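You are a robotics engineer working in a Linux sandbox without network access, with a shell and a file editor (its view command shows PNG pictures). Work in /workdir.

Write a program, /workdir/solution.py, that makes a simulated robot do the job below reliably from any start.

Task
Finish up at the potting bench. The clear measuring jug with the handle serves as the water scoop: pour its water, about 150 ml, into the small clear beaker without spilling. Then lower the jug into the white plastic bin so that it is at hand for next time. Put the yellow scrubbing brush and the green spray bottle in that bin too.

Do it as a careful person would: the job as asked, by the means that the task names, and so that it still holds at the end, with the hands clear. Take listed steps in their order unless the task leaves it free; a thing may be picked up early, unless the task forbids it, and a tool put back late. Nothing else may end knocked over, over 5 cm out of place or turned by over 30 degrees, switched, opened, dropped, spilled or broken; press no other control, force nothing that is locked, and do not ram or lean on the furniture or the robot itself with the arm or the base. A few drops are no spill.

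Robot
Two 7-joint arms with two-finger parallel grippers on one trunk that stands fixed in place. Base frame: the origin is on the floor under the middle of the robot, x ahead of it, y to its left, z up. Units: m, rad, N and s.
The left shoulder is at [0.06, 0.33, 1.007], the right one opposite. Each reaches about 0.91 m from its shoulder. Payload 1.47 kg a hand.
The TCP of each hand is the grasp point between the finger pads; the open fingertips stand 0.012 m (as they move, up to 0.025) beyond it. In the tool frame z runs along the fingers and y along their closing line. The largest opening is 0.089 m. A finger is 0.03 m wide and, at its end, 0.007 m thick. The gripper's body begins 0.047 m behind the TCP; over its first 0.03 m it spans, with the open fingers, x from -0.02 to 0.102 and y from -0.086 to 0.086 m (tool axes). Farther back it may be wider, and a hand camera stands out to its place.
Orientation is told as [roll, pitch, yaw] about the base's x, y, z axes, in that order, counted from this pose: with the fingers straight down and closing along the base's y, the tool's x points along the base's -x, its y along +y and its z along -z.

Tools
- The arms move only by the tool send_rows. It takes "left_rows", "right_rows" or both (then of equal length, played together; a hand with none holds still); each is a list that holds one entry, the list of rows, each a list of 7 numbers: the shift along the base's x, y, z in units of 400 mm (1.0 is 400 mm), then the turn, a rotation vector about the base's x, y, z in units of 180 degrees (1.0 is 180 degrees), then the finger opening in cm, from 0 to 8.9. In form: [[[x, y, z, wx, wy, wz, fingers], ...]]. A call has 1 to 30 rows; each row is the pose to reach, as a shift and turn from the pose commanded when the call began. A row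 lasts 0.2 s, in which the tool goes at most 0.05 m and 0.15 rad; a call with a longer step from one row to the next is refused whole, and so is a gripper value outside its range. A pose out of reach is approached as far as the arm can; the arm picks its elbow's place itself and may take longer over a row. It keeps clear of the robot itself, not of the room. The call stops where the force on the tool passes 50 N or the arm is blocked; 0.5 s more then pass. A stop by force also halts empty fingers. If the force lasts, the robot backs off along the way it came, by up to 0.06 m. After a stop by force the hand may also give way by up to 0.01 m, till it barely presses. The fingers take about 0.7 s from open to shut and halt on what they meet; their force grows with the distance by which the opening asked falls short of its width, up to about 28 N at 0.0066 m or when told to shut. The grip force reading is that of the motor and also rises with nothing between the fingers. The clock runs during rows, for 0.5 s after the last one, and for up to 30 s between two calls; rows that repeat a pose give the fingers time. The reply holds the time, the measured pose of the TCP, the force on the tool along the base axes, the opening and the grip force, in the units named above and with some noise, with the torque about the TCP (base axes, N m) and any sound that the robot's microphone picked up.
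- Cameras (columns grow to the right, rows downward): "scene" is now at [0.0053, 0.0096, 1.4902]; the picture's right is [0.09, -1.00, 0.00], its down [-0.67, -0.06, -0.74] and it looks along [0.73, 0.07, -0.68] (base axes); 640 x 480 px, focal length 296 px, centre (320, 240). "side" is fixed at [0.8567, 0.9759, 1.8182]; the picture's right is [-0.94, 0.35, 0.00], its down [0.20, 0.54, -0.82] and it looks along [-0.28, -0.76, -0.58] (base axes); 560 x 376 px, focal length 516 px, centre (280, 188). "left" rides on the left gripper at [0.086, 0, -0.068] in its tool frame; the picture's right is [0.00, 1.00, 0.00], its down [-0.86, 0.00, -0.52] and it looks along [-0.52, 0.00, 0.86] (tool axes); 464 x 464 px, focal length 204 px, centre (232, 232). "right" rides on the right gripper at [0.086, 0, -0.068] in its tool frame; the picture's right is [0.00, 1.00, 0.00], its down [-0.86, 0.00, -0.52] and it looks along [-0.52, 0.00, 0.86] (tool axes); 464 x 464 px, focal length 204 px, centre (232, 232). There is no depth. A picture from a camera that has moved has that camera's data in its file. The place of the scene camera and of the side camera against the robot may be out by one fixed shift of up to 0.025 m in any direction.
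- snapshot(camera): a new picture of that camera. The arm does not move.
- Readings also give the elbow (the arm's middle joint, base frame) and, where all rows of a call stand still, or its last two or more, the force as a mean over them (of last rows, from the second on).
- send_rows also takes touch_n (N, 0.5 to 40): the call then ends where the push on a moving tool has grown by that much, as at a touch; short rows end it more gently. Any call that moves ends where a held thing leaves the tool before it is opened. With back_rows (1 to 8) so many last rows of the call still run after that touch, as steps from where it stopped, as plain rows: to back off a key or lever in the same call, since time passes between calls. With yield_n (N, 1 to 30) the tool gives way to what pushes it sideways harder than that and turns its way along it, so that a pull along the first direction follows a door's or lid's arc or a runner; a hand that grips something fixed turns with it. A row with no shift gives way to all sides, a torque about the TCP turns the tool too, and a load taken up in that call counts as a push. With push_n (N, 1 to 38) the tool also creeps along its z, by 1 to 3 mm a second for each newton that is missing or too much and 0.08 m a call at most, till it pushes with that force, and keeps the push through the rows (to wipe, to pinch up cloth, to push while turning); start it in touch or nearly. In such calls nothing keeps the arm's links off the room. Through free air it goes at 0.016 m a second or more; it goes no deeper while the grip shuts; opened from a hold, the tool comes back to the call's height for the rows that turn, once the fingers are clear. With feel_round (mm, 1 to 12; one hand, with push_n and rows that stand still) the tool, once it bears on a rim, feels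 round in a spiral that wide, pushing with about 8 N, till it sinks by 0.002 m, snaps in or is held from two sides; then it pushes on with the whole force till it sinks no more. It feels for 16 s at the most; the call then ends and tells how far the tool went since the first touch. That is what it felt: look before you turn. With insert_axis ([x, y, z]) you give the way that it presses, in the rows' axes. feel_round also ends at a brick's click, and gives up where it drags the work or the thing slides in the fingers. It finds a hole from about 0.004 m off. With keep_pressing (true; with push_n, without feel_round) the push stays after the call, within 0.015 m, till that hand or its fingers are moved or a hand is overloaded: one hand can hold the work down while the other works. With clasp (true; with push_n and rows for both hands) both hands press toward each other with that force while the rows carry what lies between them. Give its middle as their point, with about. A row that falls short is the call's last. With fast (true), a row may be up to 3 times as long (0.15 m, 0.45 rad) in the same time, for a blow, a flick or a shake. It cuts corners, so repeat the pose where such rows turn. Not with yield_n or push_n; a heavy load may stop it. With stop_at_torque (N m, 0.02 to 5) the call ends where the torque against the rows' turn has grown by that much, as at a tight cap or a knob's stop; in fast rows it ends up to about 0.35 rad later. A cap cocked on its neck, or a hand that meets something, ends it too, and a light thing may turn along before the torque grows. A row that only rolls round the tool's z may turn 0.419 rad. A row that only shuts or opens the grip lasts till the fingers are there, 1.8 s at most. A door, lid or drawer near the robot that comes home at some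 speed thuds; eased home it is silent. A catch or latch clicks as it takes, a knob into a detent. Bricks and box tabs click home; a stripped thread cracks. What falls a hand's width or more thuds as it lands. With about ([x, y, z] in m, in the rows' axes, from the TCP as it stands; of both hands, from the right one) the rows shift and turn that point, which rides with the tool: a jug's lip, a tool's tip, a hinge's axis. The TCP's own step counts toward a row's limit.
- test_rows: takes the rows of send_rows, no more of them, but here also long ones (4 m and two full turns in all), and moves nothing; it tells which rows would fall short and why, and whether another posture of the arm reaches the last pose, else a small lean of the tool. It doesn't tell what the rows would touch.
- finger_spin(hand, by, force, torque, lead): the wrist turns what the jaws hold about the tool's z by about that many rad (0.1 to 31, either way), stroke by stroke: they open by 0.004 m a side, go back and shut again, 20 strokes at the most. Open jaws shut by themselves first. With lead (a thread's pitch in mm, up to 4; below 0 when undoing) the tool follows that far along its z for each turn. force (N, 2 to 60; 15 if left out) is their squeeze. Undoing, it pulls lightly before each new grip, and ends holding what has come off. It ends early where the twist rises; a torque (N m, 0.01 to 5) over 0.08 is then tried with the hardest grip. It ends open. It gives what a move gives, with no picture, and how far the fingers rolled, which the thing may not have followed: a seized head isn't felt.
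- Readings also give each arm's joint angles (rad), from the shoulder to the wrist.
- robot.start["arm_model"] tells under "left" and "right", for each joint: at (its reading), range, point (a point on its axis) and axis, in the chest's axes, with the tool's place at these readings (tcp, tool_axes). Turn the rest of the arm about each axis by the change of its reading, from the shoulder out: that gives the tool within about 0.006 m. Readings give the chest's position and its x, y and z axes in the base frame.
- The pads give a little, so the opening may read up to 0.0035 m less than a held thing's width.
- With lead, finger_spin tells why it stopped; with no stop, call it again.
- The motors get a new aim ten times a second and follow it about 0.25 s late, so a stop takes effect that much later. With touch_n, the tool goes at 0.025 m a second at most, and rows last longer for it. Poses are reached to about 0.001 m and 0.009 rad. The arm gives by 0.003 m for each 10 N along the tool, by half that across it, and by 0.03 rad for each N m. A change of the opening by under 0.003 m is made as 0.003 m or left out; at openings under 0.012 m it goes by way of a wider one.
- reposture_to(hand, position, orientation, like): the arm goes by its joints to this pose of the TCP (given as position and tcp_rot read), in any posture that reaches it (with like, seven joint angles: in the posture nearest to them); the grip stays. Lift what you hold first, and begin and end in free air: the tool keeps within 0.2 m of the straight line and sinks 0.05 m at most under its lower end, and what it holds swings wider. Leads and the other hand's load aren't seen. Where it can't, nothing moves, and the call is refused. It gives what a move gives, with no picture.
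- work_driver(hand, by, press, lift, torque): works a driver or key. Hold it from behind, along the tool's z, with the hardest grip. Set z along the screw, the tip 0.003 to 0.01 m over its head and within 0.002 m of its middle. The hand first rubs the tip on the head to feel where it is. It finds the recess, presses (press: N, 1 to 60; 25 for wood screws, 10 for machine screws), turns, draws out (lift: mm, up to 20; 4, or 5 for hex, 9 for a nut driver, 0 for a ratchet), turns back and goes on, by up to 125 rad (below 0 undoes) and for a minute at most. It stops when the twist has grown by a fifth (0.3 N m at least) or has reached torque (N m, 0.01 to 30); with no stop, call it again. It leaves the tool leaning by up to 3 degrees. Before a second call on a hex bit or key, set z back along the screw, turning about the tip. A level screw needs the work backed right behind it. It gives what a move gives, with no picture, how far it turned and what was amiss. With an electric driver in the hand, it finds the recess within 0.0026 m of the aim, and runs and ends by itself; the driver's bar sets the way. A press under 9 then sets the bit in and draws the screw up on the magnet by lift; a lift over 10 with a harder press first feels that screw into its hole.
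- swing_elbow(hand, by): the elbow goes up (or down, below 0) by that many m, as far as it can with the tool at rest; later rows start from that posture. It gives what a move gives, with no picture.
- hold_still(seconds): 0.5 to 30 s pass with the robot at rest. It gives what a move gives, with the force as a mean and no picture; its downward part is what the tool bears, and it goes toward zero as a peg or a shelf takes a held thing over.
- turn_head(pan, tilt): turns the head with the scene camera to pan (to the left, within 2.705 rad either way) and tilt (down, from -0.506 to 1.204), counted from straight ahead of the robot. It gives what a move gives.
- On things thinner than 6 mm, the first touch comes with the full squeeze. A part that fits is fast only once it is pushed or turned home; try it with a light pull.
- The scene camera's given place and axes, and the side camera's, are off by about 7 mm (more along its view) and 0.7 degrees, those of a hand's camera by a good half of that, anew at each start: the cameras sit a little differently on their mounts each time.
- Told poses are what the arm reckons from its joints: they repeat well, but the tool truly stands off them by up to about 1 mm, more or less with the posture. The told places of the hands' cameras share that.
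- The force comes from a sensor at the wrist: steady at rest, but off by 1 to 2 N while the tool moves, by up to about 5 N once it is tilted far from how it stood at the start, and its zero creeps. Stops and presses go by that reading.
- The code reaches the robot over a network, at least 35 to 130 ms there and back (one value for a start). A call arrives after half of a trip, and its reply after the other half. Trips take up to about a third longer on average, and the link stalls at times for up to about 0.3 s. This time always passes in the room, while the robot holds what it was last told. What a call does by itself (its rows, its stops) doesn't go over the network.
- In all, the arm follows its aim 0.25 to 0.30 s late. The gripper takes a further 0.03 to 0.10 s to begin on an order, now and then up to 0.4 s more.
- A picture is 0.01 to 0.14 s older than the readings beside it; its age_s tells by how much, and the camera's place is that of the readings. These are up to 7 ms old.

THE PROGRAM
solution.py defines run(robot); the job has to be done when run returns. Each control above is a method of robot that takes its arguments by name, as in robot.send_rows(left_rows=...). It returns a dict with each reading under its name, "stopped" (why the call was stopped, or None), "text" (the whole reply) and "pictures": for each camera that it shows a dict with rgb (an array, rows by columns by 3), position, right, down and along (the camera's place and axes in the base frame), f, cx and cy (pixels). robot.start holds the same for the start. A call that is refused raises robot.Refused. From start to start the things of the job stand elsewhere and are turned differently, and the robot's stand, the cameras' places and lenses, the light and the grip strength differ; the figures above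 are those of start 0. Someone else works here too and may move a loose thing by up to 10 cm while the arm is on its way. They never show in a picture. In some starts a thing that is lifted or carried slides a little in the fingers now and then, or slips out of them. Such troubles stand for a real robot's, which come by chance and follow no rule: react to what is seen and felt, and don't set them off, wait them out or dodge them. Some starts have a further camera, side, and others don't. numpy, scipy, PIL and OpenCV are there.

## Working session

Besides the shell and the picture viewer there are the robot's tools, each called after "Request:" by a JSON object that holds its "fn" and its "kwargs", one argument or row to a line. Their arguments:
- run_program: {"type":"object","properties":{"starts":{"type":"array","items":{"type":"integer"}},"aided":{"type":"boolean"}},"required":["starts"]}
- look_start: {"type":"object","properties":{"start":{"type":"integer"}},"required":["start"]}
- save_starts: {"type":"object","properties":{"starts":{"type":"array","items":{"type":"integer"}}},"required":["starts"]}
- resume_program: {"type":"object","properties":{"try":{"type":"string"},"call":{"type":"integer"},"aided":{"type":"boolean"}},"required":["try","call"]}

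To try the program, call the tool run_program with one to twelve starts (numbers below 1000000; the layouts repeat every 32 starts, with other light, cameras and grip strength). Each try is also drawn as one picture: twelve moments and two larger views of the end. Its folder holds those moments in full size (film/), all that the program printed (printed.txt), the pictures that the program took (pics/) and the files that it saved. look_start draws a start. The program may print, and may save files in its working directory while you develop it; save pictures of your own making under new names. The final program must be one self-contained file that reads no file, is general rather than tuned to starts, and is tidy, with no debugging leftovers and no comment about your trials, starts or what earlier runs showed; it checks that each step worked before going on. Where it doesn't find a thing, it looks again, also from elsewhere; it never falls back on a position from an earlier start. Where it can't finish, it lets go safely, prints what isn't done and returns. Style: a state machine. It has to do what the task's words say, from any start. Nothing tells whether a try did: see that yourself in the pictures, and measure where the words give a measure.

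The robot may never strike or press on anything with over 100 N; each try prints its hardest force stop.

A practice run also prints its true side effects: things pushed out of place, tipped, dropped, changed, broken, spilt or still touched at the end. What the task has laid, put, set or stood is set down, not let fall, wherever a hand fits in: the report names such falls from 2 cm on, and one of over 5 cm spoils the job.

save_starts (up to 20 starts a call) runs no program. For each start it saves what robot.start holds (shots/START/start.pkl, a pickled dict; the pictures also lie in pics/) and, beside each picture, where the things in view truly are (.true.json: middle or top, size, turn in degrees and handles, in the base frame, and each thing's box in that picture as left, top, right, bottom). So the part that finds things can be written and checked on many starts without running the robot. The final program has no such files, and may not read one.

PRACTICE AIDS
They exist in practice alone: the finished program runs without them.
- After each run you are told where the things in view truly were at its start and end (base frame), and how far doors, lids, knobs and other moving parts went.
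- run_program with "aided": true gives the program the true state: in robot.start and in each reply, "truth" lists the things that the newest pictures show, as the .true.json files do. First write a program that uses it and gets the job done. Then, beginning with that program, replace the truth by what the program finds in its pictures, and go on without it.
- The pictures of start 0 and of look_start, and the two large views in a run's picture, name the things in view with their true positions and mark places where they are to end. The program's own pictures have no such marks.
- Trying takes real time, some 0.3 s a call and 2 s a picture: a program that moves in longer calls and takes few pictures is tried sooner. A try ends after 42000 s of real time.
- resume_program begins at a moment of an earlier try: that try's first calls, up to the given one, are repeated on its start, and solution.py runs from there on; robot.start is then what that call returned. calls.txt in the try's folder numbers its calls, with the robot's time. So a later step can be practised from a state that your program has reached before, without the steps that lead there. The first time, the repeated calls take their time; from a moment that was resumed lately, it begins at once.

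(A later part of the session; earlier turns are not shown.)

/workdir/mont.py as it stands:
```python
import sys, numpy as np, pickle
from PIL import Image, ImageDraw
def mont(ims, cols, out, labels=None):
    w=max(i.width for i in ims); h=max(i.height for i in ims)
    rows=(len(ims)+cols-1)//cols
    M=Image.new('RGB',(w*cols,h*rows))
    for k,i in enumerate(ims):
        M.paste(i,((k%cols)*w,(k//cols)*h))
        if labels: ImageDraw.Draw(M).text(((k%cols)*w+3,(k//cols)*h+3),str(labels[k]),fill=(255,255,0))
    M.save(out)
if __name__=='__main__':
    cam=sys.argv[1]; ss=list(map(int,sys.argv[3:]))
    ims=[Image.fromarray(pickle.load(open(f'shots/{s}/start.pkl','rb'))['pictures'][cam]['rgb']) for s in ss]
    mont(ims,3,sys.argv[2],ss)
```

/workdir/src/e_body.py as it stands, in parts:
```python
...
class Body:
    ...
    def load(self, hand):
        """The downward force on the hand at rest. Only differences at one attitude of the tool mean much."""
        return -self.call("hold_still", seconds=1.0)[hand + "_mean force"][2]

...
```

```bash
cd /workdir && cat src/f_job.py
```

```text
# ---------------------------------------------------------------- the job

STOW_ORDER = ("jug", "brush", "bottle")
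MOST_STEPS, MOST_ERRANDS, MOST_SETBACKS = 240, 10, 3      # in all, for one thing, and in one errand
PARKED = (0.30, 0.58, 1.28, -0.55, 0.9)
LOOKOUTS = [(0.33, 0.30, 1.29, -0.25, 0.85), (0.50, 0.22, 1.27, -0.2, 0.8), (0.45, 0.48, 1.26, -0.7, 0.85),
            (0.35, 0.48, 1.29, 0.2, 0.6)]
HANDY = {"jug": (0.48, 0.13), "brush": (0.48, 0.13), "bottle": (0.62, 0.2)}      # where to set down for a new grip
# The pour: the tilts to pass in degrees, the turn of one row in rad, and whether to check the aim first.
POUR_STEPS = [((30, 45), 0.05, True), ((52, 62), 0.025, True), ((75,), 0.008, True), ((78, 88), 0.0085, False),
              ((100,), 0.02, False)]
LEAST_WATER, LEAST_WEIGHT = 0.6, 0.5      # N
LONGEST_SLIDE = 0.011                     # in the fingers; after more, the grip is no longer trusted
UP = np.array([0.0, 0.0, 1.0])


def other(hand):
    return HANDS[hand == "left"]


def must_stand_up(name, world):
    """The bottle is too heavy to be carried level by its collar, and too wide to be held by its body."""
    return name == "bottle" and has_fallen(world.things[name])


@dataclass
class Pour:
    beaker: np.ndarray     # the pose that the lip is aimed at
    heading: float
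    extra: float
    load: float            # on the hand, before the jug is tipped


@dataclass
class Errand:
    """What one hand is doing with one thing."""
    name: str
    hand: str
    grip: Grip
    hover: np.ndarray             # the posture from which it comes
    spot: np.ndarray = None       # where on the bench to set it down, if it is only taken for a better grip
    hold: np.ndarray = None       # the tool's pose in the thing's frame, while it is held
    seen: np.ndarray = None       # the same, as the hand's camera sees it
    pour: Pour = None             # while it is over the beaker
    goal: np.ndarray = None       # the thing's pose where it is being set down
    over: np.ndarray = None       # the tool's pose high over that, once it has started down
    setbacks: int = 0             # troubles since it was gripped; after a few, it is set down for a new grip

    @property
    def label(self):
        return SHAPES[self.name].label

    @property
    def has_slid(self):
        return length((self.hold - self.grip.tool)[:3, 3]) > LONGEST_SLIDE


class Job:
    """The state machine. Each state is a method that does one step, checks it, and returns the next state.

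    begin > survey > choose > approach > take > (bring_to_beaker > pour > tip_back >)
        draw_in > bring > set_down > check_place > survey ...
    What has slid in the fingers goes by put_back to set_down, and a fallen bottle by stand_up.
    A state that raises Trouble is followed by recover.
    """

    def __init__(self, robot):
        self.body = Body(robot)
        self.eyes = Eyes(self.body)
        self.parked = {hand: arm.posture_at(*PARKED) for hand, arm in self.body.arms.items()}
        self.lookout = {hand: arm.posture_at(*LOOKOUTS[0]) for hand, arm in self.body.arms.items()}
        self.grips = {"pour": pouring_grips(), "jug": jug_grips(), "brush": brush_grips(), "bottle": bottle_grips(),
                      "raise": raising_grips()}
        self.errands_begun = dict.fromkeys(STOW_ORDER, 0)
        self.world = None
        self.errand = None
        self.tight = False        # whether the errand makes do with narrow gaps
        self.blocked_spots = []
        self.times_emptied, self.water_out = 0, 0.0
        self.stowed = set()
        self.given_up = {}        # the reason for each thing, or for "water"

    def run(self):
        state = self.begin
        for _ in range(MOST_STEPS):
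            try:
                state = state()
            except Trouble as trouble:
                print(f"Trouble in {state.__name__}: {trouble}.")
                state = self.recover
            if state is None:
                break
        self.let_go()
        self.report()

    # ---- what is left to do

    @property
    def poured(self):
        return self.times_emptied > 0 and self.water_out > LEAST_WATER

    def must_pour(self, name):
        return name == "jug" and not self.poured and "water" not in self.given_up

    def left_to_stow(self):
        return [name for name in STOW_ORDER if name not in self.stowed and name not in self.given_up]

    def report(self):
        undone = [] if self.poured else [("water", "the water is not poured into the beaker")]
        undone += [(name, f"the {SHAPES[name].label} is not in the bin") for name in STOW_ORDER
                   if name not in self.stowed]
        for key, text in undone:
            print(f"Not done: {text} ({self.given_up.get(key, 'the job was broken off')}).")
        if not undone:
            print("Done: the water is in the beaker; the jug, the brush and the spray bottle are in the bin.")

    # ---- seeing

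    def note(self, name, pose):
        """Enters a thing's pose in the map. What is in the bin goes along when the bin is moved."""
        if name == "bin" and name in self.world.things:
            before = self.world.things[name]
            pose = pose @ turn_z(np.pi * (np.cos(yaw_of(pose) - yaw_of(before)) < 0))
            if has_moved(before, pose, 0.012, rad(4)):
                for inside in self.stowed:
                    self.world = self.world.moved(inside, pose @ invert(before) @ self.world.things[inside])
        self.world = self.world.moved(name, pose)

    def find(self, name, views):
        """Finds a thing: near its last place, or else anywhere. Returns whether it shows."""
        finder, handled = Finder(name, views, self.world), self.errands_begun.get(name, 0) > 0
        pose = finder.around(self.world.things[name]) if name in self.world.things else None
        if pose is None or handled:
            pose = finder.anywhere(may_lie=handled, unless=pose)
        if pose is not None:
            self.note(name, pose)
        return pose is not None

    def look_for(self, names):
        """Looks from one lookout after the other until these things have shown. Returns those that have not."""
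        for lookout in LOOKOUTS:
            self.go_to_lookout(lookout)
            views = self.eyes.look()
            self.world = self.world or self.eyes.get_bearings(views)
            names = [name for name in names if not self.find(name, views)]
            if not names:
                break
        if self.poured:
            self.follow_up("beaker", views)
        return names

    def follow_up(self, name, views):
        """Measures a thing near its last place. Returns whether it shows there."""
        pose = Finder(name, views, self.world).around(self.world.things[name])
        if pose is not None:
            self.note(name, pose)
        return pose is not None

    def confirm(self, name, views, planned, distance, angle):
        """Measures a thing anew, and checks that the plan made for it still holds."""
        if not self.follow_up(name, views):
            raise Trouble(f"the {SHAPES[name].label} does not show where it was")
        if has_moved(planned, self.world.things[name], distance, angle):
            raise Trouble(f"the {SHAPES[name].label} has been moved")

    def holds_something(self):
        return self.errand is not None and self.errand.hold is not None and self.body.width(self.errand.hand) > 0.002

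    def check_hold(self):
        """Checks that the thing is still in the fingers, and measures how it sits there. Returns the hand's view."""
        errand, tool = self.errand, self.body.tool(self.errand.hand)
        if not self.holds_something():
            raise Trouble(f"the {errand.label} is no longer in the fingers")
        views = self.eyes.look(errand.hand)
        finder = Finder(errand.name, views, self.world)
        if errand.seen is None:
            errand.seen = finder.as_seen(tool, errand.hold)
        else:
            back = invert(finder.slide(tool, errand.seen, errand.grip.catches))
            errand.hold, errand.seen = errand.hold @ back, errand.seen @ back
        self.note(errand.name, tool @ invert(errand.hold))
        return views

    def look_all_round(self):
        """Checks the hold, and returns the views of all cameras."""
        return self.check_hold() + self.eyes.look(other(self.errand.hand), "scene")

    # ---- planning

    def planner(self, hand, name=None, world=None, other_joints=None):
        rest = self.parked[other(hand)] if other_joints is None else other_joints
        arms = self.body.arms
        return Planner(arms[hand], world or self.world, arms[other(hand)].solids(rest), name, self.tight)

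    def held_plans(self):
        errand = self.errand
        return Plans(cost=np.zeros(1), choice=np.zeros(1, int), joints=self.body.joints(errand.hand)[None],
                     grip=errand.hold[None], leaving=errand.grip.leaving(errand.hold)[None])

    def ways_on(self, name, hand, world):
        """The grips, and the ways in which this hand can do all that is next for the thing."""
        planner = self.planner(hand, name, world)
        if self.must_pour(name):
            return self.grips["pour"], planner.pours(planner.takes(self.grips["pour"], self.lookout[hand]))
        if must_stand_up(name, world):
            return self.grips["raise"], planner.stands_up(planner.takes(self.grips["raise"], self.lookout[hand], 8))
        grips = self.grips[name]
        takes = planner.takes(grips, self.lookout[hand], 8)
        takes.cost = takes.cost + np.array([grip.high_cost for grip in grips])[takes.choice]
        return grips, planner.stows(takes)

    def sparing(self, name, ways, world, count=12):
        """The cost and the way to stow a thing that is the cheapest together with stowing the later ones."""
        later = self.left_to_stow()[self.left_to_stow().index(name) + 1:]
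        for spot in self.blocked_spots:
            ways.cost = ways.cost + 15 * (length((ways.goal - spot)[:, :2, 3]) < 0.03)
        ways, best = ways.best(count, cell_of(ways.goal, 0.04)), (np.inf, None)
        for k, cost in enumerate(ways.cost):
            if cost + USUAL_COST * len(later) < best[0]:
                cost += self.cost_to_stow(later[0], world.moved(name, ways.goal[k])) if later else 0
                best = min(best, (cost, ways[k:k + 1]), key=lambda option: option[0])
        return best

    def cost_to_stow(self, name, world):
        """Of this thing, with the hand on its side, and of those after it."""
        hand = HANDS[int(world.things[name][1, 3] < 0)]
        planner = self.planner(hand, name, world)
        takes = planner.takes(self.grips[name], self.lookout[hand], 8)
        ways = planner.stows(takes)
        if len(ways):
            return self.sparing(name, ways, world, 3)[0]
        return 30.0 if len(takes) else 60.0

    def way_to_regrip(self, name, plans_of):
        """The cost, the hand and the way to set the thing down on the bench so that a hand can go on with it."""
        options = []
        for hand, taker in itertools.product(plans_of, HANDS):
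            handy = np.multiply(HANDY[name], (1, self.body.arms[taker].outward))
            ways = self.planner(hand, name).shifts(plans_of[hand], handy)
            if len(ways):
                ways = ways.best(8, np.round(yaw_of(ways.goal) / rad(60)))
                options += [(ways.cost[k] + 0.5 * k, hand, taker, ways[k:k + 1]) for k in range(len(ways))]
        best = (np.inf, None, None)
        for cost, hand, taker, way in sorted(options, key=lambda option: option[0]):
            if cost + 4 > best[0]:
                break
            onward = self.ways_on(name, taker, self.world.moved(name, way.goal[0]))[1]
            if len(onward) and cost + onward.cost.min() < best[0]:
                best = (cost + onward.cost.min(), hand, way)
        return best

    def errands_for(self, name):
        """The (cost, errand) of each hand that can deal with the thing, and of a detour if those are poor."""
        options = []
        for hand in HANDS:
            grips, ways = self.ways_on(name, hand, self.world)
            if len(ways):
                cost = ways.cost.min()
                way = (ways if self.must_pour(name) else self.sparing(name, ways, self.world)[1])[0]
                options.append((cost, Errand(name, hand, grips[way.choice], way.hover)))
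        if all(cost > REGRIP_COST + 6 for cost, _ in options):
            grips = self.grips[name]
            takes = {hand: self.planner(hand, name).takes(grips, self.lookout[hand], 10) for hand in HANDS}
            cost, hand, way = self.way_to_regrip(name, takes)
            if way is not None:
                way = way[0]
                options.append((cost + 4, Errand(name, hand, grips[way.choice], way.hover, way.goal)))
        return options

    # ---- moving

    def draw_back(self, hand, direction):
        """Takes an empty hand away: in this direction, or else straight up or back, as far as there is room."""
        tool = self.body.tool(hand)
        steps = [far * way for far in (HOVER, CLOSE_BY) for way in (direction, UP, -tool[:3, 2])]
        targets = shift(*np.transpose(steps)) @ tool
        plans = Plans(cost=np.zeros(1), joints=self.body.joints(hand)[None]).branch(target=targets)
        plans = self.planner(hand, self.errand and self.errand.name).play(plans, targets[:, None])
        self.body.follow(hand, [plans.target[0] if len(plans) else shift(*0.04 * direction) @ tool], pace=0.015)

    def open_and_leave(self, by_way_of=None):
        errand, body = self.errand, self.body
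        if body.set_fingers(errand.hand, errand.grip.opening) > errand.grip.opening + 0.004:
            body.set_fingers(errand.hand, WIDE_OPEN)
        errand.hold = None
        if by_way_of is not None and has_moved(body.tool(errand.hand), by_way_of, 0.004, rad(4)):
            body.follow(errand.hand, [by_way_of], pace=0.003, twist=0.03, touch_n=9)
        thing = body.tool(errand.hand) @ invert(errand.grip.tool)
        self.draw_back(errand.hand, thing[:3, :3] @ errand.grip.way_out)

    def swing_to(self, hand, joints):
        """Takes an empty hand to a posture, by a clear way."""
        for _ in range(3):
            now = self.body.joints(hand)
            if np.abs(now - joints).max() < 0.15:
                return
            if self.world is None:
                way = [joints]
            else:
                way = self.planner(hand, other_joints=self.body.joints(other(hand))).swings(now, joints[None])[0]
            if way is not None:
                for posture in way:
                    self.body.swing(hand, posture)
                return
            self.draw_back(hand, UP)
        raise Trouble(f"the {hand} arm has no clear way")

    def go_to_lookout(self, lookout):
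        """Raises both hands high over the bench, where their cameras see all of it."""
        for hand in sorted(HANDS, key=lambda hand: -self.body.tool(hand)[0, 3]):
            if np.abs(self.body.joints(hand) - self.lookout[hand]).max() > 0.8:
                self.swing_to(hand, self.parked[hand])
        for hand, arm in self.body.arms.items():
            self.body.follow(hand, [arm.pose_at(*lookout)], pace=0.045)

    def tip(self, degrees, twist):
        errand, pour = self.errand, self.errand.pour
        route = pouring_pose(pour.beaker, pour.heading, pour.extra, rad(degrees)) @ errand.hold
        self.body.follow(errand.hand, route, pace=0.012, twist=twist)

    def carry_on(self):
        """The state that goes on with what is held. Water is only poured from a sound grip."""
        errand = self.errand
        if must_stand_up(errand.name, self.world):
            return self.stand_up
        if errand.spot is not None:
            return self.bring
        if self.must_pour(errand.name):
            return self.bring if errand.has_slid or errand.setbacks >= MOST_SETBACKS else self.bring_to_beaker
        return self.draw_in

    def let_go(self):
        """Leaves nothing in the hands, and the hands clear."""
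        with suppress(Trouble):
            if self.holds_something():
                self.body.lower_until_borne(self.errand.hand, 0.3)
            if self.errand:
                self.open_and_leave()

    # ---- states

    def begin(self):
        self.body.call("turn_head", pan=0.0, tilt=0.72)
        return self.survey

    def survey(self):
        """Finds all that is still needed."""
        self.errand = None
        for name in self.look_for(["bin", *self.left_to_stow()] + ["beaker"] * self.must_pour("jug")):
            affected = {"bin": ("water", *STOW_ORDER), "beaker": ("water", "jug"), "jug": ("water", "jug")}
            for key in affected.get(name, (name,)):
                self.given_up[key] = f"the {SHAPES[name].label} was not found"
        if not any(self.errands_begun.values()):
            self.world = self.eyes.with_clutter(self.world)
        return self.choose

    def choose(self):
        """Picks the next thing, the hand and the grip."""
        if not self.left_to_stow():
            return None
        name = self.left_to_stow()[0]
        if self.must_pour(name) and has_fallen(self.world.things[name]):
            self.given_up["water"] = "the jug fell over"
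        for tight in (False, True):
            self.tight = tight
            options = self.errands_for(name) if self.errands_begun[name] < MOST_ERRANDS else []
            if options:
                self.errand = min(options, key=lambda option: option[0])[1]
                self.errands_begun[name] += 1
                self.errand.grip.cost += FAILED_COST      # taken back if the grip works
                return self.approach
        if self.must_pour(name):
            self.given_up["water"] = self.given_up[name] = "no hand could pour from the jug"
        elif self.world.in_bin(name):
            self.stowed.add(name)
        else:
            self.given_up[name] = "no hand could take it there"
        return self.choose

    def approach(self):
        """Brings the open hand close, and measures the thing at each stop until two looks agree."""
        errand, body = self.errand, self.body
        planned = self.world.things[errand.name]
        self.swing_to(other(errand.hand), self.parked[other(errand.hand)])
        body.set_fingers(errand.hand, errand.grip.opening)
        self.swing_to(errand.hand, errand.hover)
        distance = HOVER
        for _ in range(6):
            before = self.world.things[errand.name]
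            self.confirm(errand.name, self.eyes.look(errand.hand), planned, 0.025, rad(15))
            now = self.world.things[errand.name]
            if distance == CLOSE_BY and not has_moved(before, now, 0.006, rad(6)):
                return self.take
            distance = CLOSE_BY
            body.follow(errand.hand, [now @ errand.grip.backed_off(distance)], pace=0.02)
        raise Trouble(f"the {errand.label} does not show steadily")

    def take(self):
        """Grips and lifts the thing, and checks that it hangs as it should."""
        errand, body = self.errand, self.body
        pose = self.world.things[errand.name]
        body.follow(errand.hand, [pose @ errand.grip.backed_off(CLOSE_BY), pose @ errand.grip.tool], pace=0.005,
                    touch_n=4)
        empty = body.load(errand.hand)
        if abs(body.set_fingers(errand.hand, 0.0) - errand.grip.width) > 0.006:
            raise Trouble(f"the fingers did not close on the {errand.label} as they should")
        errand.hold = errand.grip.tool
        errand.grip.cost -= FAILED_COST
        self.check_hold()
        if must_stand_up(errand.name, self.world):
            return self.stand_up
        body.follow(errand.hand, [shift(z=0.025) @ body.tool(errand.hand)], pace=0.008)
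        weight = body.load(errand.hand) - empty
        self.check_hold()
        return self.put_back if weight < LEAST_WEIGHT or errand.has_slid else self.carry_on()

    def stand_up(self):
        """Raises the lying bottle onto its foot, for a new grip."""
        errand = self.errand
        ways = self.planner(errand.hand, errand.name).stands_up(self.held_plans())
        if not len(ways):
            self.let_go()
            return self.survey
        way = ways.best(1)[0]
        errand.goal = errand.spot = way.goal
        self.body.follow(errand.hand, way.route, pace=0.008, twist=0.05)
        return self.set_down

    def put_back(self):
        """Stands the thing on the bench right below the hand, for a new grip."""
        errand = self.errand
        pose = self.world.things[errand.name]
        if not has_fallen(pose):
            pose = place(*pose[:3, 3], yaw_of(pose))
        errand.goal = errand.spot = shift(z=BENCH - SHAPES[errand.name].lowest(pose)) @ pose
        self.body.follow(errand.hand, [shift(z=0.015) @ errand.goal @ errand.hold], pace=0.004, twist=0.03)
        return self.set_down

    def bring_to_beaker(self):
        errand, body = self.errand, self.body
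        pours = self.planner(errand.hand, "jug").pours(self.held_plans())
        if not len(pours):
            return self.bring
        body.follow(errand.hand, pours.route[0], pace=0.02, twist=0.08)
        errand.pour = Pour(self.world.things["beaker"], pours.heading[0], pours.extra[0], body.load(errand.hand))
        return self.pour

    def pour(self):
        """Tips the jug slowly about its lip. Until the water runs, the grip and the beaker are measured anew."""
        errand = self.errand
        planned = errand.pour.beaker
        for degrees, twist, check in POUR_STEPS:
            if check:
                self.confirm("beaker", self.check_hold(), planned, 0.02, np.inf)
                errand.pour.beaker = self.world.things["beaker"]
                if errand.has_slid:
                    raise Trouble("the jug has slid in the fingers")
            self.tip(degrees, twist)
        self.body.call("hold_still", seconds=1.5)
        self.times_emptied += 1
        return self.tip_back

    def tip_back(self):
        """Rights the jug, and weighs how much water has left it."""
        errand, body = self.errand, self.body
        tilt = np.degrees(tilt_of(body.tool(errand.hand) @ invert(errand.hold)))
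        self.tip([degrees for degrees in (78, 62, 45) if degrees < tilt - 3] + [20], 0.08)
        self.water_out += errand.pour.load - body.load(errand.hand)
        errand.pour = None
        if self.times_emptied > 1 and not self.poured:
            self.given_up["water"] = "none came out of the jug"
        if self.must_pour("jug"):
            self.find("beaker", self.look_all_round())
        else:
            self.check_hold()
        return self.carry_on()

    def draw_in(self):
        """Before the thing is lifted over the bin's rim, it is carried low to a safe part of the bench."""
        errand = self.errand
        if SHAPES[errand.name].lowest(self.world.things[errand.name]) < BENCH + BIN_HEIGHT:
            planner = self.planner(errand.hand, errand.name)
            ways = planner.stows(planner.low_moves(self.held_plans()))
            if len(ways):
                self.body.follow(errand.hand, ways.via[:1], pace=0.02)
                self.check_hold()
                if errand.has_slid:
                    return self.put_back
        return self.bring

    def bring(self):
        """Carries the thing to just over its spot: in the bin, or on the bench if it needs a new grip."""
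        errand, body = self.errand, self.body
        planner, planned, ways = self.planner(errand.hand, errand.name), self.world.things["bin"], []
        if errand.spot is not None:
            ways = planner.sets_down(self.held_plans(), errand.spot[None], [0.0], OVER_BENCH, (0.0,))
        elif not self.must_pour(errand.name) and errand.setbacks < MOST_SETBACKS:
            ways = planner.stows(self.held_plans())
            ways = self.sparing(errand.name, ways, self.world)[1] if len(ways) else ways
        if not len(ways):
            ways = self.way_to_regrip(errand.name, {errand.hand: self.held_plans()})[2]
        if ways is None:
            ways = planner.shifts(self.held_plans(), body.tool(errand.hand)[:2, 3])
        if not len(ways):
            self.let_go()
            return self.survey
        errand.goal, hold = ways.goal[0], errand.hold
        body.follow(errand.hand, ways.route[0, :4], pace=0.025)
        self.confirm("bin", self.look_all_round(), planned, 0.012, rad(4))
        if has_moved(hold, errand.hold, 0.004, rad(2)):
            return self.bring
        errand.over = body.tool(errand.hand)
        body.follow(errand.hand, [shift(z=LAST_DROP) @ errand.goal @ errand.hold], pace=0.005, touch_n=4)
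        return self.set_down

    def set_down(self):
        """Lowers the thing until it stands, and lets go."""
        errand = self.errand
        self.body.lower_until_borne(errand.hand, LAST_DROP + 0.025)
        if not self.holds_something():
            raise Trouble(f"the {errand.label} is no longer in the fingers")
        self.note(errand.name, errand.goal)
        self.open_and_leave(errand.goal @ errand.grip.tool if errand.grip.catches else None)
        return self.check_place

    def check_place(self):
        """Looks where the thing has come to stand: from close by, or else from the lookouts."""
        errand = self.errand
        views = self.eyes.look(errand.hand)
        if errand.name == "jug" and self.world.in_bin("jug"):
            self.note("jug", Finder("jug", views, self.world, JUG_IN_BIN).near(errand.goal))
        elif not self.follow_up(errand.name, views) and self.look_for([errand.name]):
            return self.survey
        if errand.spot is None and self.world.in_bin(errand.name):
            self.stowed.add(errand.name)
        return self.survey

    def recover(self):
        """Goes on with what is still held, after a new look. Else takes the hand away and starts afresh."""
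        errand = self.errand
        self.body.call("hold_still", seconds=1.0)
        if self.holds_something():
            errand.setbacks += 1
            if errand.setbacks > 2 * MOST_SETBACKS:
                self.let_go()
                return self.survey
            if errand.pour:
                return self.tip_back
            if errand.over is not None:
                way_back, errand.over = errand.over, None
                self.blocked_spots.append(errand.goal)
                self.body.follow(errand.hand, [way_back], pace=0.01)
            views = self.look_all_round()
            for name in self.world.things.keys() - self.stowed - {errand.name}:
                self.follow_up(name, views)
            return self.carry_on()
        if errand:
            if errand.hold is not None:
                self.world = self.world.without(errand.name)
            with suppress(Trouble):
                self.open_and_leave()
        return self.survey


def run(robot):
    Job(robot).run()
```

```bash
cd /workdir && python3 - <<'E'
from PIL import Image
from mont import mont
import json
d='runs/024_start3210/pics/'
ns=['123_right','125_right','131_right','134_right','146_scene','152_right','154_right','159_right','162_right','165_right','177_scene','176_right']
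ims=[Image.open(d+n+'.png').convert('RGB').resize((400,400) if 'scene' not in n else (400,300)) for n in ns]
mont(ims,4,'v/a.png',ns)
for n in ns:
    j=json.load(open(d+n+'.json')); print(n,{k:j[k] for k in j if k in('position','along','time_s')})
E
cat src/c_plan.py
```

```text
123_right {'position': [0.4665, -0.4365, 1.1868], 'along': [-0.1669, 0.2231, -0.9604]}
125_right {'position': [0.4721, -0.4494, 1.1169], 'along': [-0.1679, 0.2242, -0.96]}
131_right {'position': [0.4785, -0.4554, 1.0586], 'along': [-0.165, 0.2256, -0.9602]}
134_right {'position': [0.4783, -0.4555, 1.0839], 'along': [-0.1654, 0.2253, -0.9601]}
146_scene {'position': [0.0071, 0.0001, 1.4924], 'along': [0.7512, 0.0002, -0.6601]}
152_right {'position': [0.5777, -0.4685, 1.1865], 'along': [-0.2094, 0.1847, -0.9602]}
154_right {'position': [0.5846, -0.4773, 1.1174], 'along': [-0.2104, 0.1857, -0.9598]}
159_right {'position': [0.5908, -0.4828, 1.0579], 'along': [-0.2071, 0.1875, -0.9602]}
162_right {'position': [0.591, -0.4834, 1.0829], 'along': [-0.2081, 0.1874, -0.96]}
165_right {'position': [0.5911, -0.5128, 1.1035], 'along': [-0.2078, 0.1876, -0.96]}
177_scene {'position': [0.007, 0.0, 1.4924], 'along': [0.7512, 0.0002, -0.6601]}
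176_right {'position': [0.3363, -0.2994, 1.4003], 'along': [0.2897, 0.0744, -0.9542]}
# ---------------------------------------------------------------- ways to grip

@dataclass
class Grip:
    tool: np.ndarray       # the tool's pose in the thing's frame
    way_out: np.ndarray    # the direction, in the thing's frame, from which the hand comes
    opening: float         # of the fingers, before and after
    width: float           # what they read when shut on it
    cost: float
    catches: bool          # whether the thing, if it slides, comes to rest on the fingers
    high_cost: float       # what comes on top if the thing is to be lifted over the bin's rim with it

    def backed_off(self, distance):
        return shift(*self.way_out * distance) @ self.tool

    def leaving(self, hold):
        """The open hand's way out. To get from under what rests on it, it first goes back to where it gripped."""
        first = self.tool if self.catches else hold
        return np.array([first, shift(*self.way_out * HOVER) @ first])


def make_grip(tool, opening, width, cost, rise=0.0, catches=False, high_cost=0.0):
    way_out = (0, 0, rise) - tool[:3, 2]
    return Grip(tool, way_out / length(way_out), opening, width, cost, catches, high_cost)


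def jug_grip(around, lean, side, cost):
    """A deep pinch of the wall. It holds far more twist than a pinch of the narrow handle."""
    depth = 0.111 + 0.023 * lean
    at = shift(0.048 + 0.066 * depth, side * 0.0065 * np.sin(lean), depth)
    tool = turn_z(around) @ at @ turn_y(rad(5)) @ turn_z(side * np.pi / 2) @ turn_y(lean) @ FINGERS_DOWN
    return make_grip(tool, 0.044, 0.007, cost, rise=0.7)


def pouring_grips():
    """Beside the handle, leaning toward the spout, so that the hand's camera has the lip in view."""
    return [jug_grip(-side * rad(around), rad(lean), side, 0.01 * abs(around - 75) + 0.02 * abs(lean - 30))
            for side in (-1, 1) for around in (50, 75, 100) for lean in (25, 35, 45)]


def jug_grips():
    return [jug_grip(rad(way * around), rad(lean), side, 0.01 * abs(lean - 25))
            for way in (-1, 1) for around in (45, 80, 115) for side in (-1, 1) for lean in (5, 25, 45)]


def brush_grips():
    """By its handle, or by the edge of its block if it lies on its side."""
    grips = []
    for end, lean, roll in itertools.product((0, np.pi), (-15, 0, 15, 30, 45), (0, -18, 18)):
        tool = place(-0.006, 0, 0.070, end) @ turn_x(rad(roll)) @ turn_y(rad(lean)) @ FINGERS_DOWN
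        grips.append(make_grip(tool, HALF_OPEN, 0.0255, 0.015 * abs(lean - 10) + 0.15 * abs(roll), rise=0.5))
    for side, end, lean in itertools.product((-1, 1), (0, np.pi), (0, 20, 40)):
        edge = shift(-0.005, side * 0.026, 0.017) @ turn_x(-side * rad(95))
        grips.append(make_grip(edge @ turn_z(end) @ turn_y(rad(lean)) @ FINGERS_DOWN, 0.06, 0.036, 2.0))
    return grips


def bottle_grips():
    """By the collar, where the head catches on the fingers if it slides, or by the head. All spare the trigger."""
    grips = []
    angles = [(25, 78), (45, 78), *itertools.product((65, 85, 100), (66, 78))]
    for side, (around, lean) in itertools.product((-1, 1), angles):
        height = 0.152 - 0.0006 * (78 - lean)
        tool = place(0, 0, height, side * rad(around)) @ turn_y(rad(lean)) @ FINGERS_DOWN @ shift(z=-0.01)
        cost = 0.015 * around + 0.1 * max(around - 85, 0) + 0.05 * (78 - lean)
        grips.append(make_grip(tool, HALF_OPEN if around < 50 else 0.046, 0.032, cost, catches=True))
    for end, lean in itertools.product((0, np.pi), rad([-15, 0, 20, 40, 55, 70, 82])):
        x, z = -0.018 * np.sin(lean) * bool(end), 0.184 + 0.025 * np.cos(lean) + 0.015 * abs(np.sin(lean))
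        tool = place(x, 0, z, end) @ turn_y(lean) @ FINGERS_DOWN
        grips.append(make_grip(tool, HALF_OPEN, 0.024, 3.5, rise=0.3, high_cost=16.0))
    return grips


def raising_grips():
    """For a bottle that lies on its side: by the collar, with the fingertips just clear of the bench."""
    return [make_grip(place(0, 0, 0.157, side * np.pi / 2) @ turn_y(rad(lean)) @ FINGERS_DOWN @ shift(z=-back),
                      0.046, 0.032, 0.05 * abs(90 - lean))
            for side in (-1, 1) for lean, back in ((90, 0.012), (76, 0.015), (103, 0.013))]


# ---------------------------------------------------------------- planning

HOVER, CLOSE_BY = 0.13, 0.06      # how far from its grip the hand stops to look
FARTHEST_BACK = -0.75             # of the shoulder's second joint, in a posture that is reached by the joints
USUAL_COST, REGRIP_COST, LYING_COST = 5.0, 8.0, 14.0      # of stowing a thing, and what comes on top
FAILED_COST = 2.5                 # of a grip, for each time that it has come to nothing
EASY_REACH = 0.60                 # from a shoulder, for a thing that lies on the bench
LAST_DROP = 0.035                 # how far over its spot a thing is when it starts straight down
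# Heights of a carried thing's foot over the bench, each with its cost.
OVER_BENCH = ((0.045, 0.0), (0.125, 2.5))
OVER_RIM = ((0.122, 2.2), (0.142, 0.7), (0.185, 1.1))
# The lip during the pour: the jug's tilt in degrees, how far short of the beaker's middle, how high over its rim.
POUR_PATH = np.array([(20, 0.05, 0.085), (45, 0.028, 0.042), (62, 0.016, 0.021), (78, 0.016, 0.014),
                      (100, 0.012, 0.013)])
POUR_PATH[:, 0] = rad(POUR_PATH[:, 0])


def pouring_pose(beaker, heading, extra, tilt):
    """The jug's pose at a tilt. Its handle points along the heading; the lip is raised by the extra height."""
    back, up = (np.interp(tilt, POUR_PATH[:, 0], POUR_PATH[:, i]) for i in (1, 2))
    over = place(beaker[0, 3], beaker[1, 3], BENCH + BEAKER_HEIGHT + extra, heading)
    return over @ shift(back, 0, up) @ turn_y(-tilt) @ shift(*-JUG_LIP)


def gap_cost(gap):
    return 5 * np.maximum(1 - gap / 0.03, 0) ** 2


def cell_of(poses, size=0.03):
    """A number that is the same for poses close together."""
    return (np.round(poses[:, :2, 3] / size) @ (1000, 10) + np.round(yaw_of(poses) / rad(60))).astype(int)


class Plans:
    """Alternatives that are played through together: arrays with one entry for each."""

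    def __init__(self, **columns):
        self.__dict__.update(columns)

    def __len__(self):
        return len(self.cost)

    def __getitem__(self, index):
        return Plans(**{name: column[index] for name, column in vars(self).items()})

    def branch(self, **options):
        """Each alternative once with each of the options."""
        count = len(next(iter(options.values())))
        out = self[np.repeat(np.arange(len(self)), count)]
        vars(out).update({name: np.asarray(values)[np.tile(np.arange(count), len(self))]
                          for name, values in options.items()})
        return out

    def best(self, count, kinds=None, guess=0.0):
        """The cheapest ones, but spread over the kinds."""
        cost = self.cost + guess
        order = np.argsort(cost)
        if kinds is not None:
            seen = {}
            rank = [next(seen.setdefault(kind, itertools.count())) for kind in kinds[order].tolist()]
            order = order[np.argsort(cost[order] + 0.7 * np.array(rank), kind="stable")]
        return self[order[:count]]


class Planner:
    """Plays moves through for one arm and one thing, in a world with the other arm at rest.

    A tight planner is content with narrower gaps, and tries more grips.
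    """

    def __init__(self, arm, world, other_arm, name=None, tight=False):
        self.arm, self.world, self.name = arm, world, name
        self.margin, self.breadth = (0.002, 4) if tight else (0.006, 1)
        self.around = world.obstacles(without=name) + other_arm + [arm.column()]
        self.room = self.around + [world.bench()] + arm.trunk()
        self.elbow_room = world.obstacles(without=name) + [world.bench()]
        self.target = solids_at(name, world.things[name]) if name in world.things else []

    def hand_gap(self, tools, solids):
        return clearance(carry_points(tools, HAND_BALLS[:, :3]), HAND_BALLS[:, 3], solids)

    def gap(self, joints, grip=None, standing=False):
        """The least gap to the room, of the arm and of the thing held with the grip."""
        tool, links = self.arm.balls(joints)
        gap = np.min([self.hand_gap(tool, self.room),
                      clearance(links, LINK_RADII, self.room + (self.target if standing else [])),
                      clearance(links[:, -1:], ELBOW_REACH, self.elbow_room)], 0)
        if grip is not None:
            gap = np.minimum(gap, clearance(carry_points(tool @ invert(grip), SHAPES[self.name].points), 0.0,
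                                            self.around))
        return gap

    def stretch(self, tools):
        """How far the arm must stretch at the least for these poses: 0 at ease, 1 at its full length."""
        wrist = tools[..., :3, 3] - 0.247 * tools[..., :3, 2] - self.arm.shoulder
        along = np.sum(wrist * tools[..., :3, 2], -1)
        across = np.sqrt(np.maximum(np.sum(wrist ** 2, -1) - along ** 2, 0))
        return np.maximum(np.hypot(along, across - 0.076) - 0.55, 0) / 0.095

    def play(self, plans, route, holding=False, standing=False):
        """Follows each route (alternatives, poses, 4, 4) in straight lines; keeps and prices those that work."""
        good = self.stretch(route).max(1) < 1
        plans, route = plans[good], route[good]
        if not len(plans):
            return plans
        joints, grips = plans.joints.copy(), plans.grip if holding else None
        first_gap = self.gap(joints, grips, standing)
        least_gap = np.minimum(self.margin, first_gap - 0.002)     # what starts out closer may not get closer still
        least_room = np.minimum(0.07, self.arm.joint_room(joints) - 0.02)
        gap, room, travel = np.full(len(plans), 1.0), np.full(len(plans), 1.0), np.zeros(len(plans))
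        route = np.concatenate([self.arm.forward(joints)[0][:, None], route], 1)
        alive = np.ones(len(plans), bool)
        for leg in range(route.shape[1] - 1):
            move, spin = difference(route[:, leg], route[:, leg + 1])
            steps = np.ceil(np.maximum(length(move) / 0.02, length(spin) / 0.12) + 1e-6)
            for step in range(1, int(steps.max()) + 1):
                now = np.flatnonzero(alive & (steps >= step))
                if not len(now):
                    break
                share = (step / steps[now])[:, None]
                target = advance(route[now, leg], share * move[now], share * spin[now])
                change, _ = self.arm.correction(joints[now], target)
                rest, error = self.arm.correction(joints[now] + change, target)
                joints[now] += change + rest
                travel[now] += length(change)
                gap[now] = np.minimum(gap[now], self.gap(joints[now], grips[now] if holding else None, standing))
                room[now] = np.minimum(room[now], self.arm.joint_room(joints[now]))
                alive[now] = ((error < 0.008) & (np.abs(change).max(1) < 0.45) & (gap[now] > least_gap[now])
                              & (room[now] > least_room[now]))
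        plans.joints = joints
        plans.cost = plans.cost + 0.15 * travel + gap_cost(gap) + 4 * np.maximum(1 - room / 0.4, 0) ** 2
        return plans[alive]

    def swing_gap(self, start, end):
        """The least gap on the way from postures to postures by the joints."""
        share = np.linspace(0, 1, 25)[1:, None, None]
        joints = (start + share * (end - start)).reshape(-1, 7)
        gap = np.minimum(self.gap(joints, standing=True), self.hand_gap(self.arm.forward(joints)[0], self.target))
        return gap.reshape(24, -1).min(0)

    def raised(self, joints):
        """The same postures with the shoulder drawn back, which lifts the hand."""
        joints = joints.copy()
        joints[..., 1] = np.clip(FARTHEST_BACK, joints[..., 1] - 0.45, joints[..., 1])
        return joints

    def swings(self, start, ends):
        """For each end posture, the postures to pass on a clear way to it, or None."""
        start = np.tile(start, (len(ends), 1))
        ways = [None] * len(ends)
        for stops in ([], [self.raised(ends)], [self.raised(start), self.raised(ends)]):
            todo = np.flatnonzero([way is None for way in ways])
            if len(todo):
                chain = [posture[todo] for posture in [start, *stops, ends]]
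                gap = np.min([self.swing_gap(a, b) for a, b in zip(chain, chain[1:])], 0)
                need = np.minimum(0.04, np.minimum(self.gap(chain[0], standing=True),
                                                   self.gap(chain[-1], standing=True)) - 0.005)
                for k in np.flatnonzero(gap > np.maximum(need, 0.0)):
                    ways[todo[k]] = [posture[k] for posture in chain[1:]]
        return ways

    def takes(self, grips, start, count=40):
        """Ways to come from the start posture and grip the thing where it stands."""
        pose, count = self.world.things[self.name], count * self.breadth
        tools = np.array([grip.tool for grip in grips])
        index, joints = self.arm.postures(pose @ tools)
        plans = Plans(choice=index, grip=tools[index], joints=joints, gripping=joints.copy(),
                      cost=np.array([grip.cost for grip in grips])[index] + 0.2 * np.abs(joints[:, 2]))
        if len(plans):
            plans = plans[self.gap(joints, standing=True) > self.margin]
        hovers = pose @ np.array([grip.backed_off(HOVER) for grip in grips])
        plans = self.play(plans, hovers[plans.choice, None], standing=True)
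        plans = plans[plans.joints[:, 1] > FARTHEST_BACK]
        plans = plans.best(2 * count, plans.choice)
        plans.hover, plans.joints = plans.joints, plans.gripping
        plans = plans[np.array([way is not None for way in self.swings(start, plans.hover)], bool)]
        plans.leaving = np.array([grip.leaving(grip.tool) for grip in grips])[plans.choice]
        return plans.best(count, plans.choice)

    def attitudes(self, start, goal, shares):
        """The thing's tilt on the way, without its yaw and with its lowest point at zero: (count, shares, 4, 4)."""
        first, last = (difference(turn_z(yaw_of(pose)), pose)[1][:, None] @ turn_z(yaw_of(pose))[:, :3, :3]
                       * has_fallen(pose)[:, None, None] for pose in (start, goal))
        tilted = turn(first + shares[:, None] * (last - first))
        return shift(z=-SHAPES[self.name].lowest(tilted)) @ tilted

    def carries(self, plans, heights, shorts, count):
        """Adds the carry to each alternative's goal: up, over while turning either way round, and down.

        The high part may end short of the goal, which saves reach. The most promising are played through.
        """
        if not len(plans):
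            return plans
        shares = np.linspace(0, 1, 4)
        plans.start = self.arm.forward(plans.joints)[0] @ invert(plans.grip)
        plans.tilted_grips = self.attitudes(plans.start, plans.goal, shares) @ plans.grip[:, None]
        level, short, long_way = combinations(range(len(heights)), shorts, (0, 1))
        height, height_cost = np.array(heights)[level.astype(int)].T
        plans = plans.branch(height=height, height_cost=height_cost, short=short, long_way=long_way > 0)
        swing = wrap(yaw_of(plans.goal) - yaw_of(plans.start))
        plans.swing = np.where(plans.long_way, swing - np.copysign(2 * np.pi, swing), swing)
        plans = plans[np.abs(plans.swing) < 4.5]
        first, last = (plans.start @ plans.grip)[:, None, :2, 3], (plans.goal @ plans.grip)[:, None, :2, 3]
        outward = last - self.arm.shoulder[:2]
        last = last - plans.short[:, None, None] * outward / length(outward)[..., None]
        yaws = yaw_of(plans.start)[:, None] + shares * plans.swing[:, None]
        over = place(0, 0, BENCH + plans.height[:, None], yaws) @ plans.tilted_grips
        over[..., :2, 3] = first + shares[:, None] * (last - first)
        down = np.stack([shift(z=plans.last_drop) @ plans.goal, plans.goal], 1) @ plans.grip[:, None]
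        plans.route = np.concatenate([over, down], 1)
        over_edge = self.world.front + 0.04 - (plans.route @ invert(plans.grip)[:, None])[..., 0, 3].min(1)
        plans.cost = plans.cost + plans.height_cost + 8 * plans.short + 30 * np.maximum(over_edge, 0)
        stretch = self.stretch(plans.route).max(1)
        guess = (0.4 * np.abs(plans.swing) + 3 * stretch ** 2)[stretch < 1]
        plans = plans[stretch < 1]
        plans = plans.best(count, plans.kind * 10 + np.round(50 * plans.height), guess)
        return self.play(plans, plans.route, holding=True)

    def hand_fits(self, plans, poses):
        """The alternatives in which hand, wrist and thing are clear and in reach with the thing at these poses."""
        tools = poses @ plans.grip
        balls = np.vstack([HAND_BALLS, WRIST_BALLS])
        good = self.stretch(tools) < 1
        if good.any():
            good[good] = clearance(carry_points(tools[good], balls[:, :3]), balls[:, 3], self.room) > self.margin
        return good

    def thing_gap(self, poses):
        return clearance(carry_points(poses, SHAPES[self.name].points), 0.0, self.around)

    def pours(self, plans, count=8):
        """Adds the carry to the beaker and the pour, which ends where it began."""
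        beaker = self.world.things["beaker"]
        heading, extra = combinations(rad(np.arange(0, 360, 15)), (0.0, 0.012))
        free = np.all([self.thing_gap(pouring_pose(beaker, heading, extra, tilt)) > 0.006
                       for tilt in POUR_PATH[:, 0]], 0)
        if not (free.any() and len(plans)):
            return plans[:0]
        plans = plans.branch(heading=heading[free], extra=extra[free], last_drop=np.zeros(free.sum()))
        plans.cost = plans.cost + 200 * plans.extra
        for tilt in POUR_PATH[::-1, 0]:
            plans.goal = pouring_pose(beaker, plans.heading, plans.extra, tilt)
            plans = plans[self.hand_fits(plans, plans.goal)]
        plans.kind = plans.choice * 100 + np.round(plans.heading / rad(30))
        plans = self.carries(plans, OVER_BENCH, (0.0,), 1200)
        if not len(plans):
            return plans
        plans.at_beaker = plans.joints
        route = [pouring_pose(beaker, plans.heading, plans.extra, tilt) @ plans.grip for tilt in POUR_PATH[:, 0]]
        plans = self.play(plans, np.stack(route, 1), holding=True)
        plans.joints = plans.at_beaker
        return self.priced_to_the_bin(plans.best(count, plans.choice))

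    def priced_to_the_bin(self, pours):
        """The pours, best first, with the cost of stowing the jug afterwards: at once, or after a new grip."""
        pours.number = np.arange(len(pours))
        stows, costs = self.stows(pours), pours.cost + REGRIP_COST
        if len(stows):
            np.minimum.at(costs, stows.number, stows.cost)
        pours.cost = costs
        return pours.best(len(pours))

    def sets_down(self, plans, spots, costs, heights, shorts):
        """Adds the carry to one of the spots (poses of the thing), and the way out of the open hand."""
        if not (len(plans) and len(spots)):
            return plans[:0]
        plans = plans.branch(goal=spots, spot_cost=costs, kind=cell_of(spots),
                             last_drop=np.full(len(spots), LAST_DROP))
        plans.cost = plans.cost + plans.spot_cost
        plans = plans[self.hand_fits(plans, plans.goal)]
        plans = self.carries(plans.best(6000, plans.kind), heights, shorts, 1500)
        if not len(plans):
            return plans
        plans = self.play(plans, plans.goal[:, None] @ plans.leaving)
        return plans.best(200, plans.kind)

    def stows(self, plans):
        """Adds the carry to a free spot in the bin. Only what has fallen over may be laid there."""
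        x, y, yaw = combinations(np.linspace(-0.11, 0.11, 15), np.linspace(-0.14, 0.14, 19), np.arange(12) * rad(30))
        spots = self.world.things["bin"] @ place(x, y, BIN_FLOOR, yaw)
        if has_fallen(self.world.things[self.name]):
            spots = np.vstack([spots] + [spots @ attitude for attitude in SHAPES[self.name].lying()])
        spots = spots[self.world.within_walls(self.name, spots)]
        spots = spots[self.thing_gap(spots) > self.margin + 0.006] if len(spots) else spots
        return self.sets_down(plans, spots, LYING_COST * has_fallen(spots), OVER_RIM, (0.0, 0.05))

    def stands_up(self, plans):
        """Adds the move that raises a lying thing to a stand, while its foot bears on the bench and may slide."""
        pose, shares = self.world.things[self.name], np.linspace(0, 1, 9)[1:]
        x, y, swing = combinations((-0.24, -0.16, -0.08, 0, 0.08), np.linspace(-0.16, 0.16, 5),
                                   rad(np.arange(-150, 151, 30)))[..., None]
        paths = place(pose[0, 3] + shares * x, pose[1, 3] + shares * y, BENCH + BIN_FLOOR,
                      yaw_of(pose) + shares * swing) @ self.attitudes(pose[None], np.eye(4)[None], shares)
        effort = (8 * np.hypot(x, y) + 0.5 * np.abs(swing))[:, 0] + 25 * self.near_edge(paths[:, -1, :2, 3])
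        plans = plans.branch(path=paths, goal=paths[:, -1], effort=effort)
        plans.cost, plans.route = plans.cost + plans.effort, plans.path @ plans.grip[:, None]
        plans = self.play(plans, plans.route, holding=True)
        return self.play(plans, plans.goal[:, None] @ plans.leaving) if len(plans) else plans

    def near_edge(self, spots):
        """By how much these spots (x, y) are too near the bench's edge for a thing that may topple."""
        return np.maximum(0.2 - np.min(spots - (self.world.front, self.world.right_end), 1), 0)

    def low_moves(self, plans):
        """Adds a straight carry close over the bench, to where a fall from higher up would do little harm."""
        tool = self.arm.forward(plans.joints)[0][0]
        thing = tool @ invert(plans.grip[0])
        x, y = combinations(*[np.linspace(-0.24, 0.24, 17)] * 2)
        moves = shift(x, y, BENCH + OVER_BENCH[0][0] - SHAPES[self.name].lowest(thing))
        middles = carry_points(moves @ thing, SHAPES[self.name].middle)[:, 0, :2]
        on_beaker = 0.2 - length(middles - self.world.things.get("beaker", np.eye(4))[:2, 3])
        out_of_reach = length(np.abs(middles) - np.abs(self.arm.shoulder[:2])) - EASY_REACH
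        plans = plans.branch(via=moves @ tool)
        harm = self.near_edge(middles) + np.maximum(on_beaker, 0) + np.maximum(out_of_reach, 0)
        plans.cost = plans.cost + 25 * harm + 4 * np.hypot(x, y)
        return self.play(plans, plans.via[:, None], holding=True).best(6)

    def shifts(self, plans, handy):
        """Adds the carry to a free spot on the bench, if possible near the handy place."""
        x, y, yaw = combinations(self.world.front + np.arange(0.08, 0.45, 0.04), np.arange(-0.44, 0.5, 0.04),
                                 rad(np.arange(0, 360, 30)))
        spots = place(x, y, BENCH, yaw)
        points = carry_points(spots, SHAPES[self.name].points)
        gap = self.thing_gap(spots)
        on_bench = points[..., 0].min(1) > self.world.front + 0.01
        free = on_bench & (gap > 0.025) & ~self.world.within_walls(self.name, spots)
        costs = 12 * length(spots[:, :2, 3] - handy) + 30 * (0.06 - gap)
        return self.sets_down(plans, spots[free], costs[free], OVER_BENCH, (0.0,))
```

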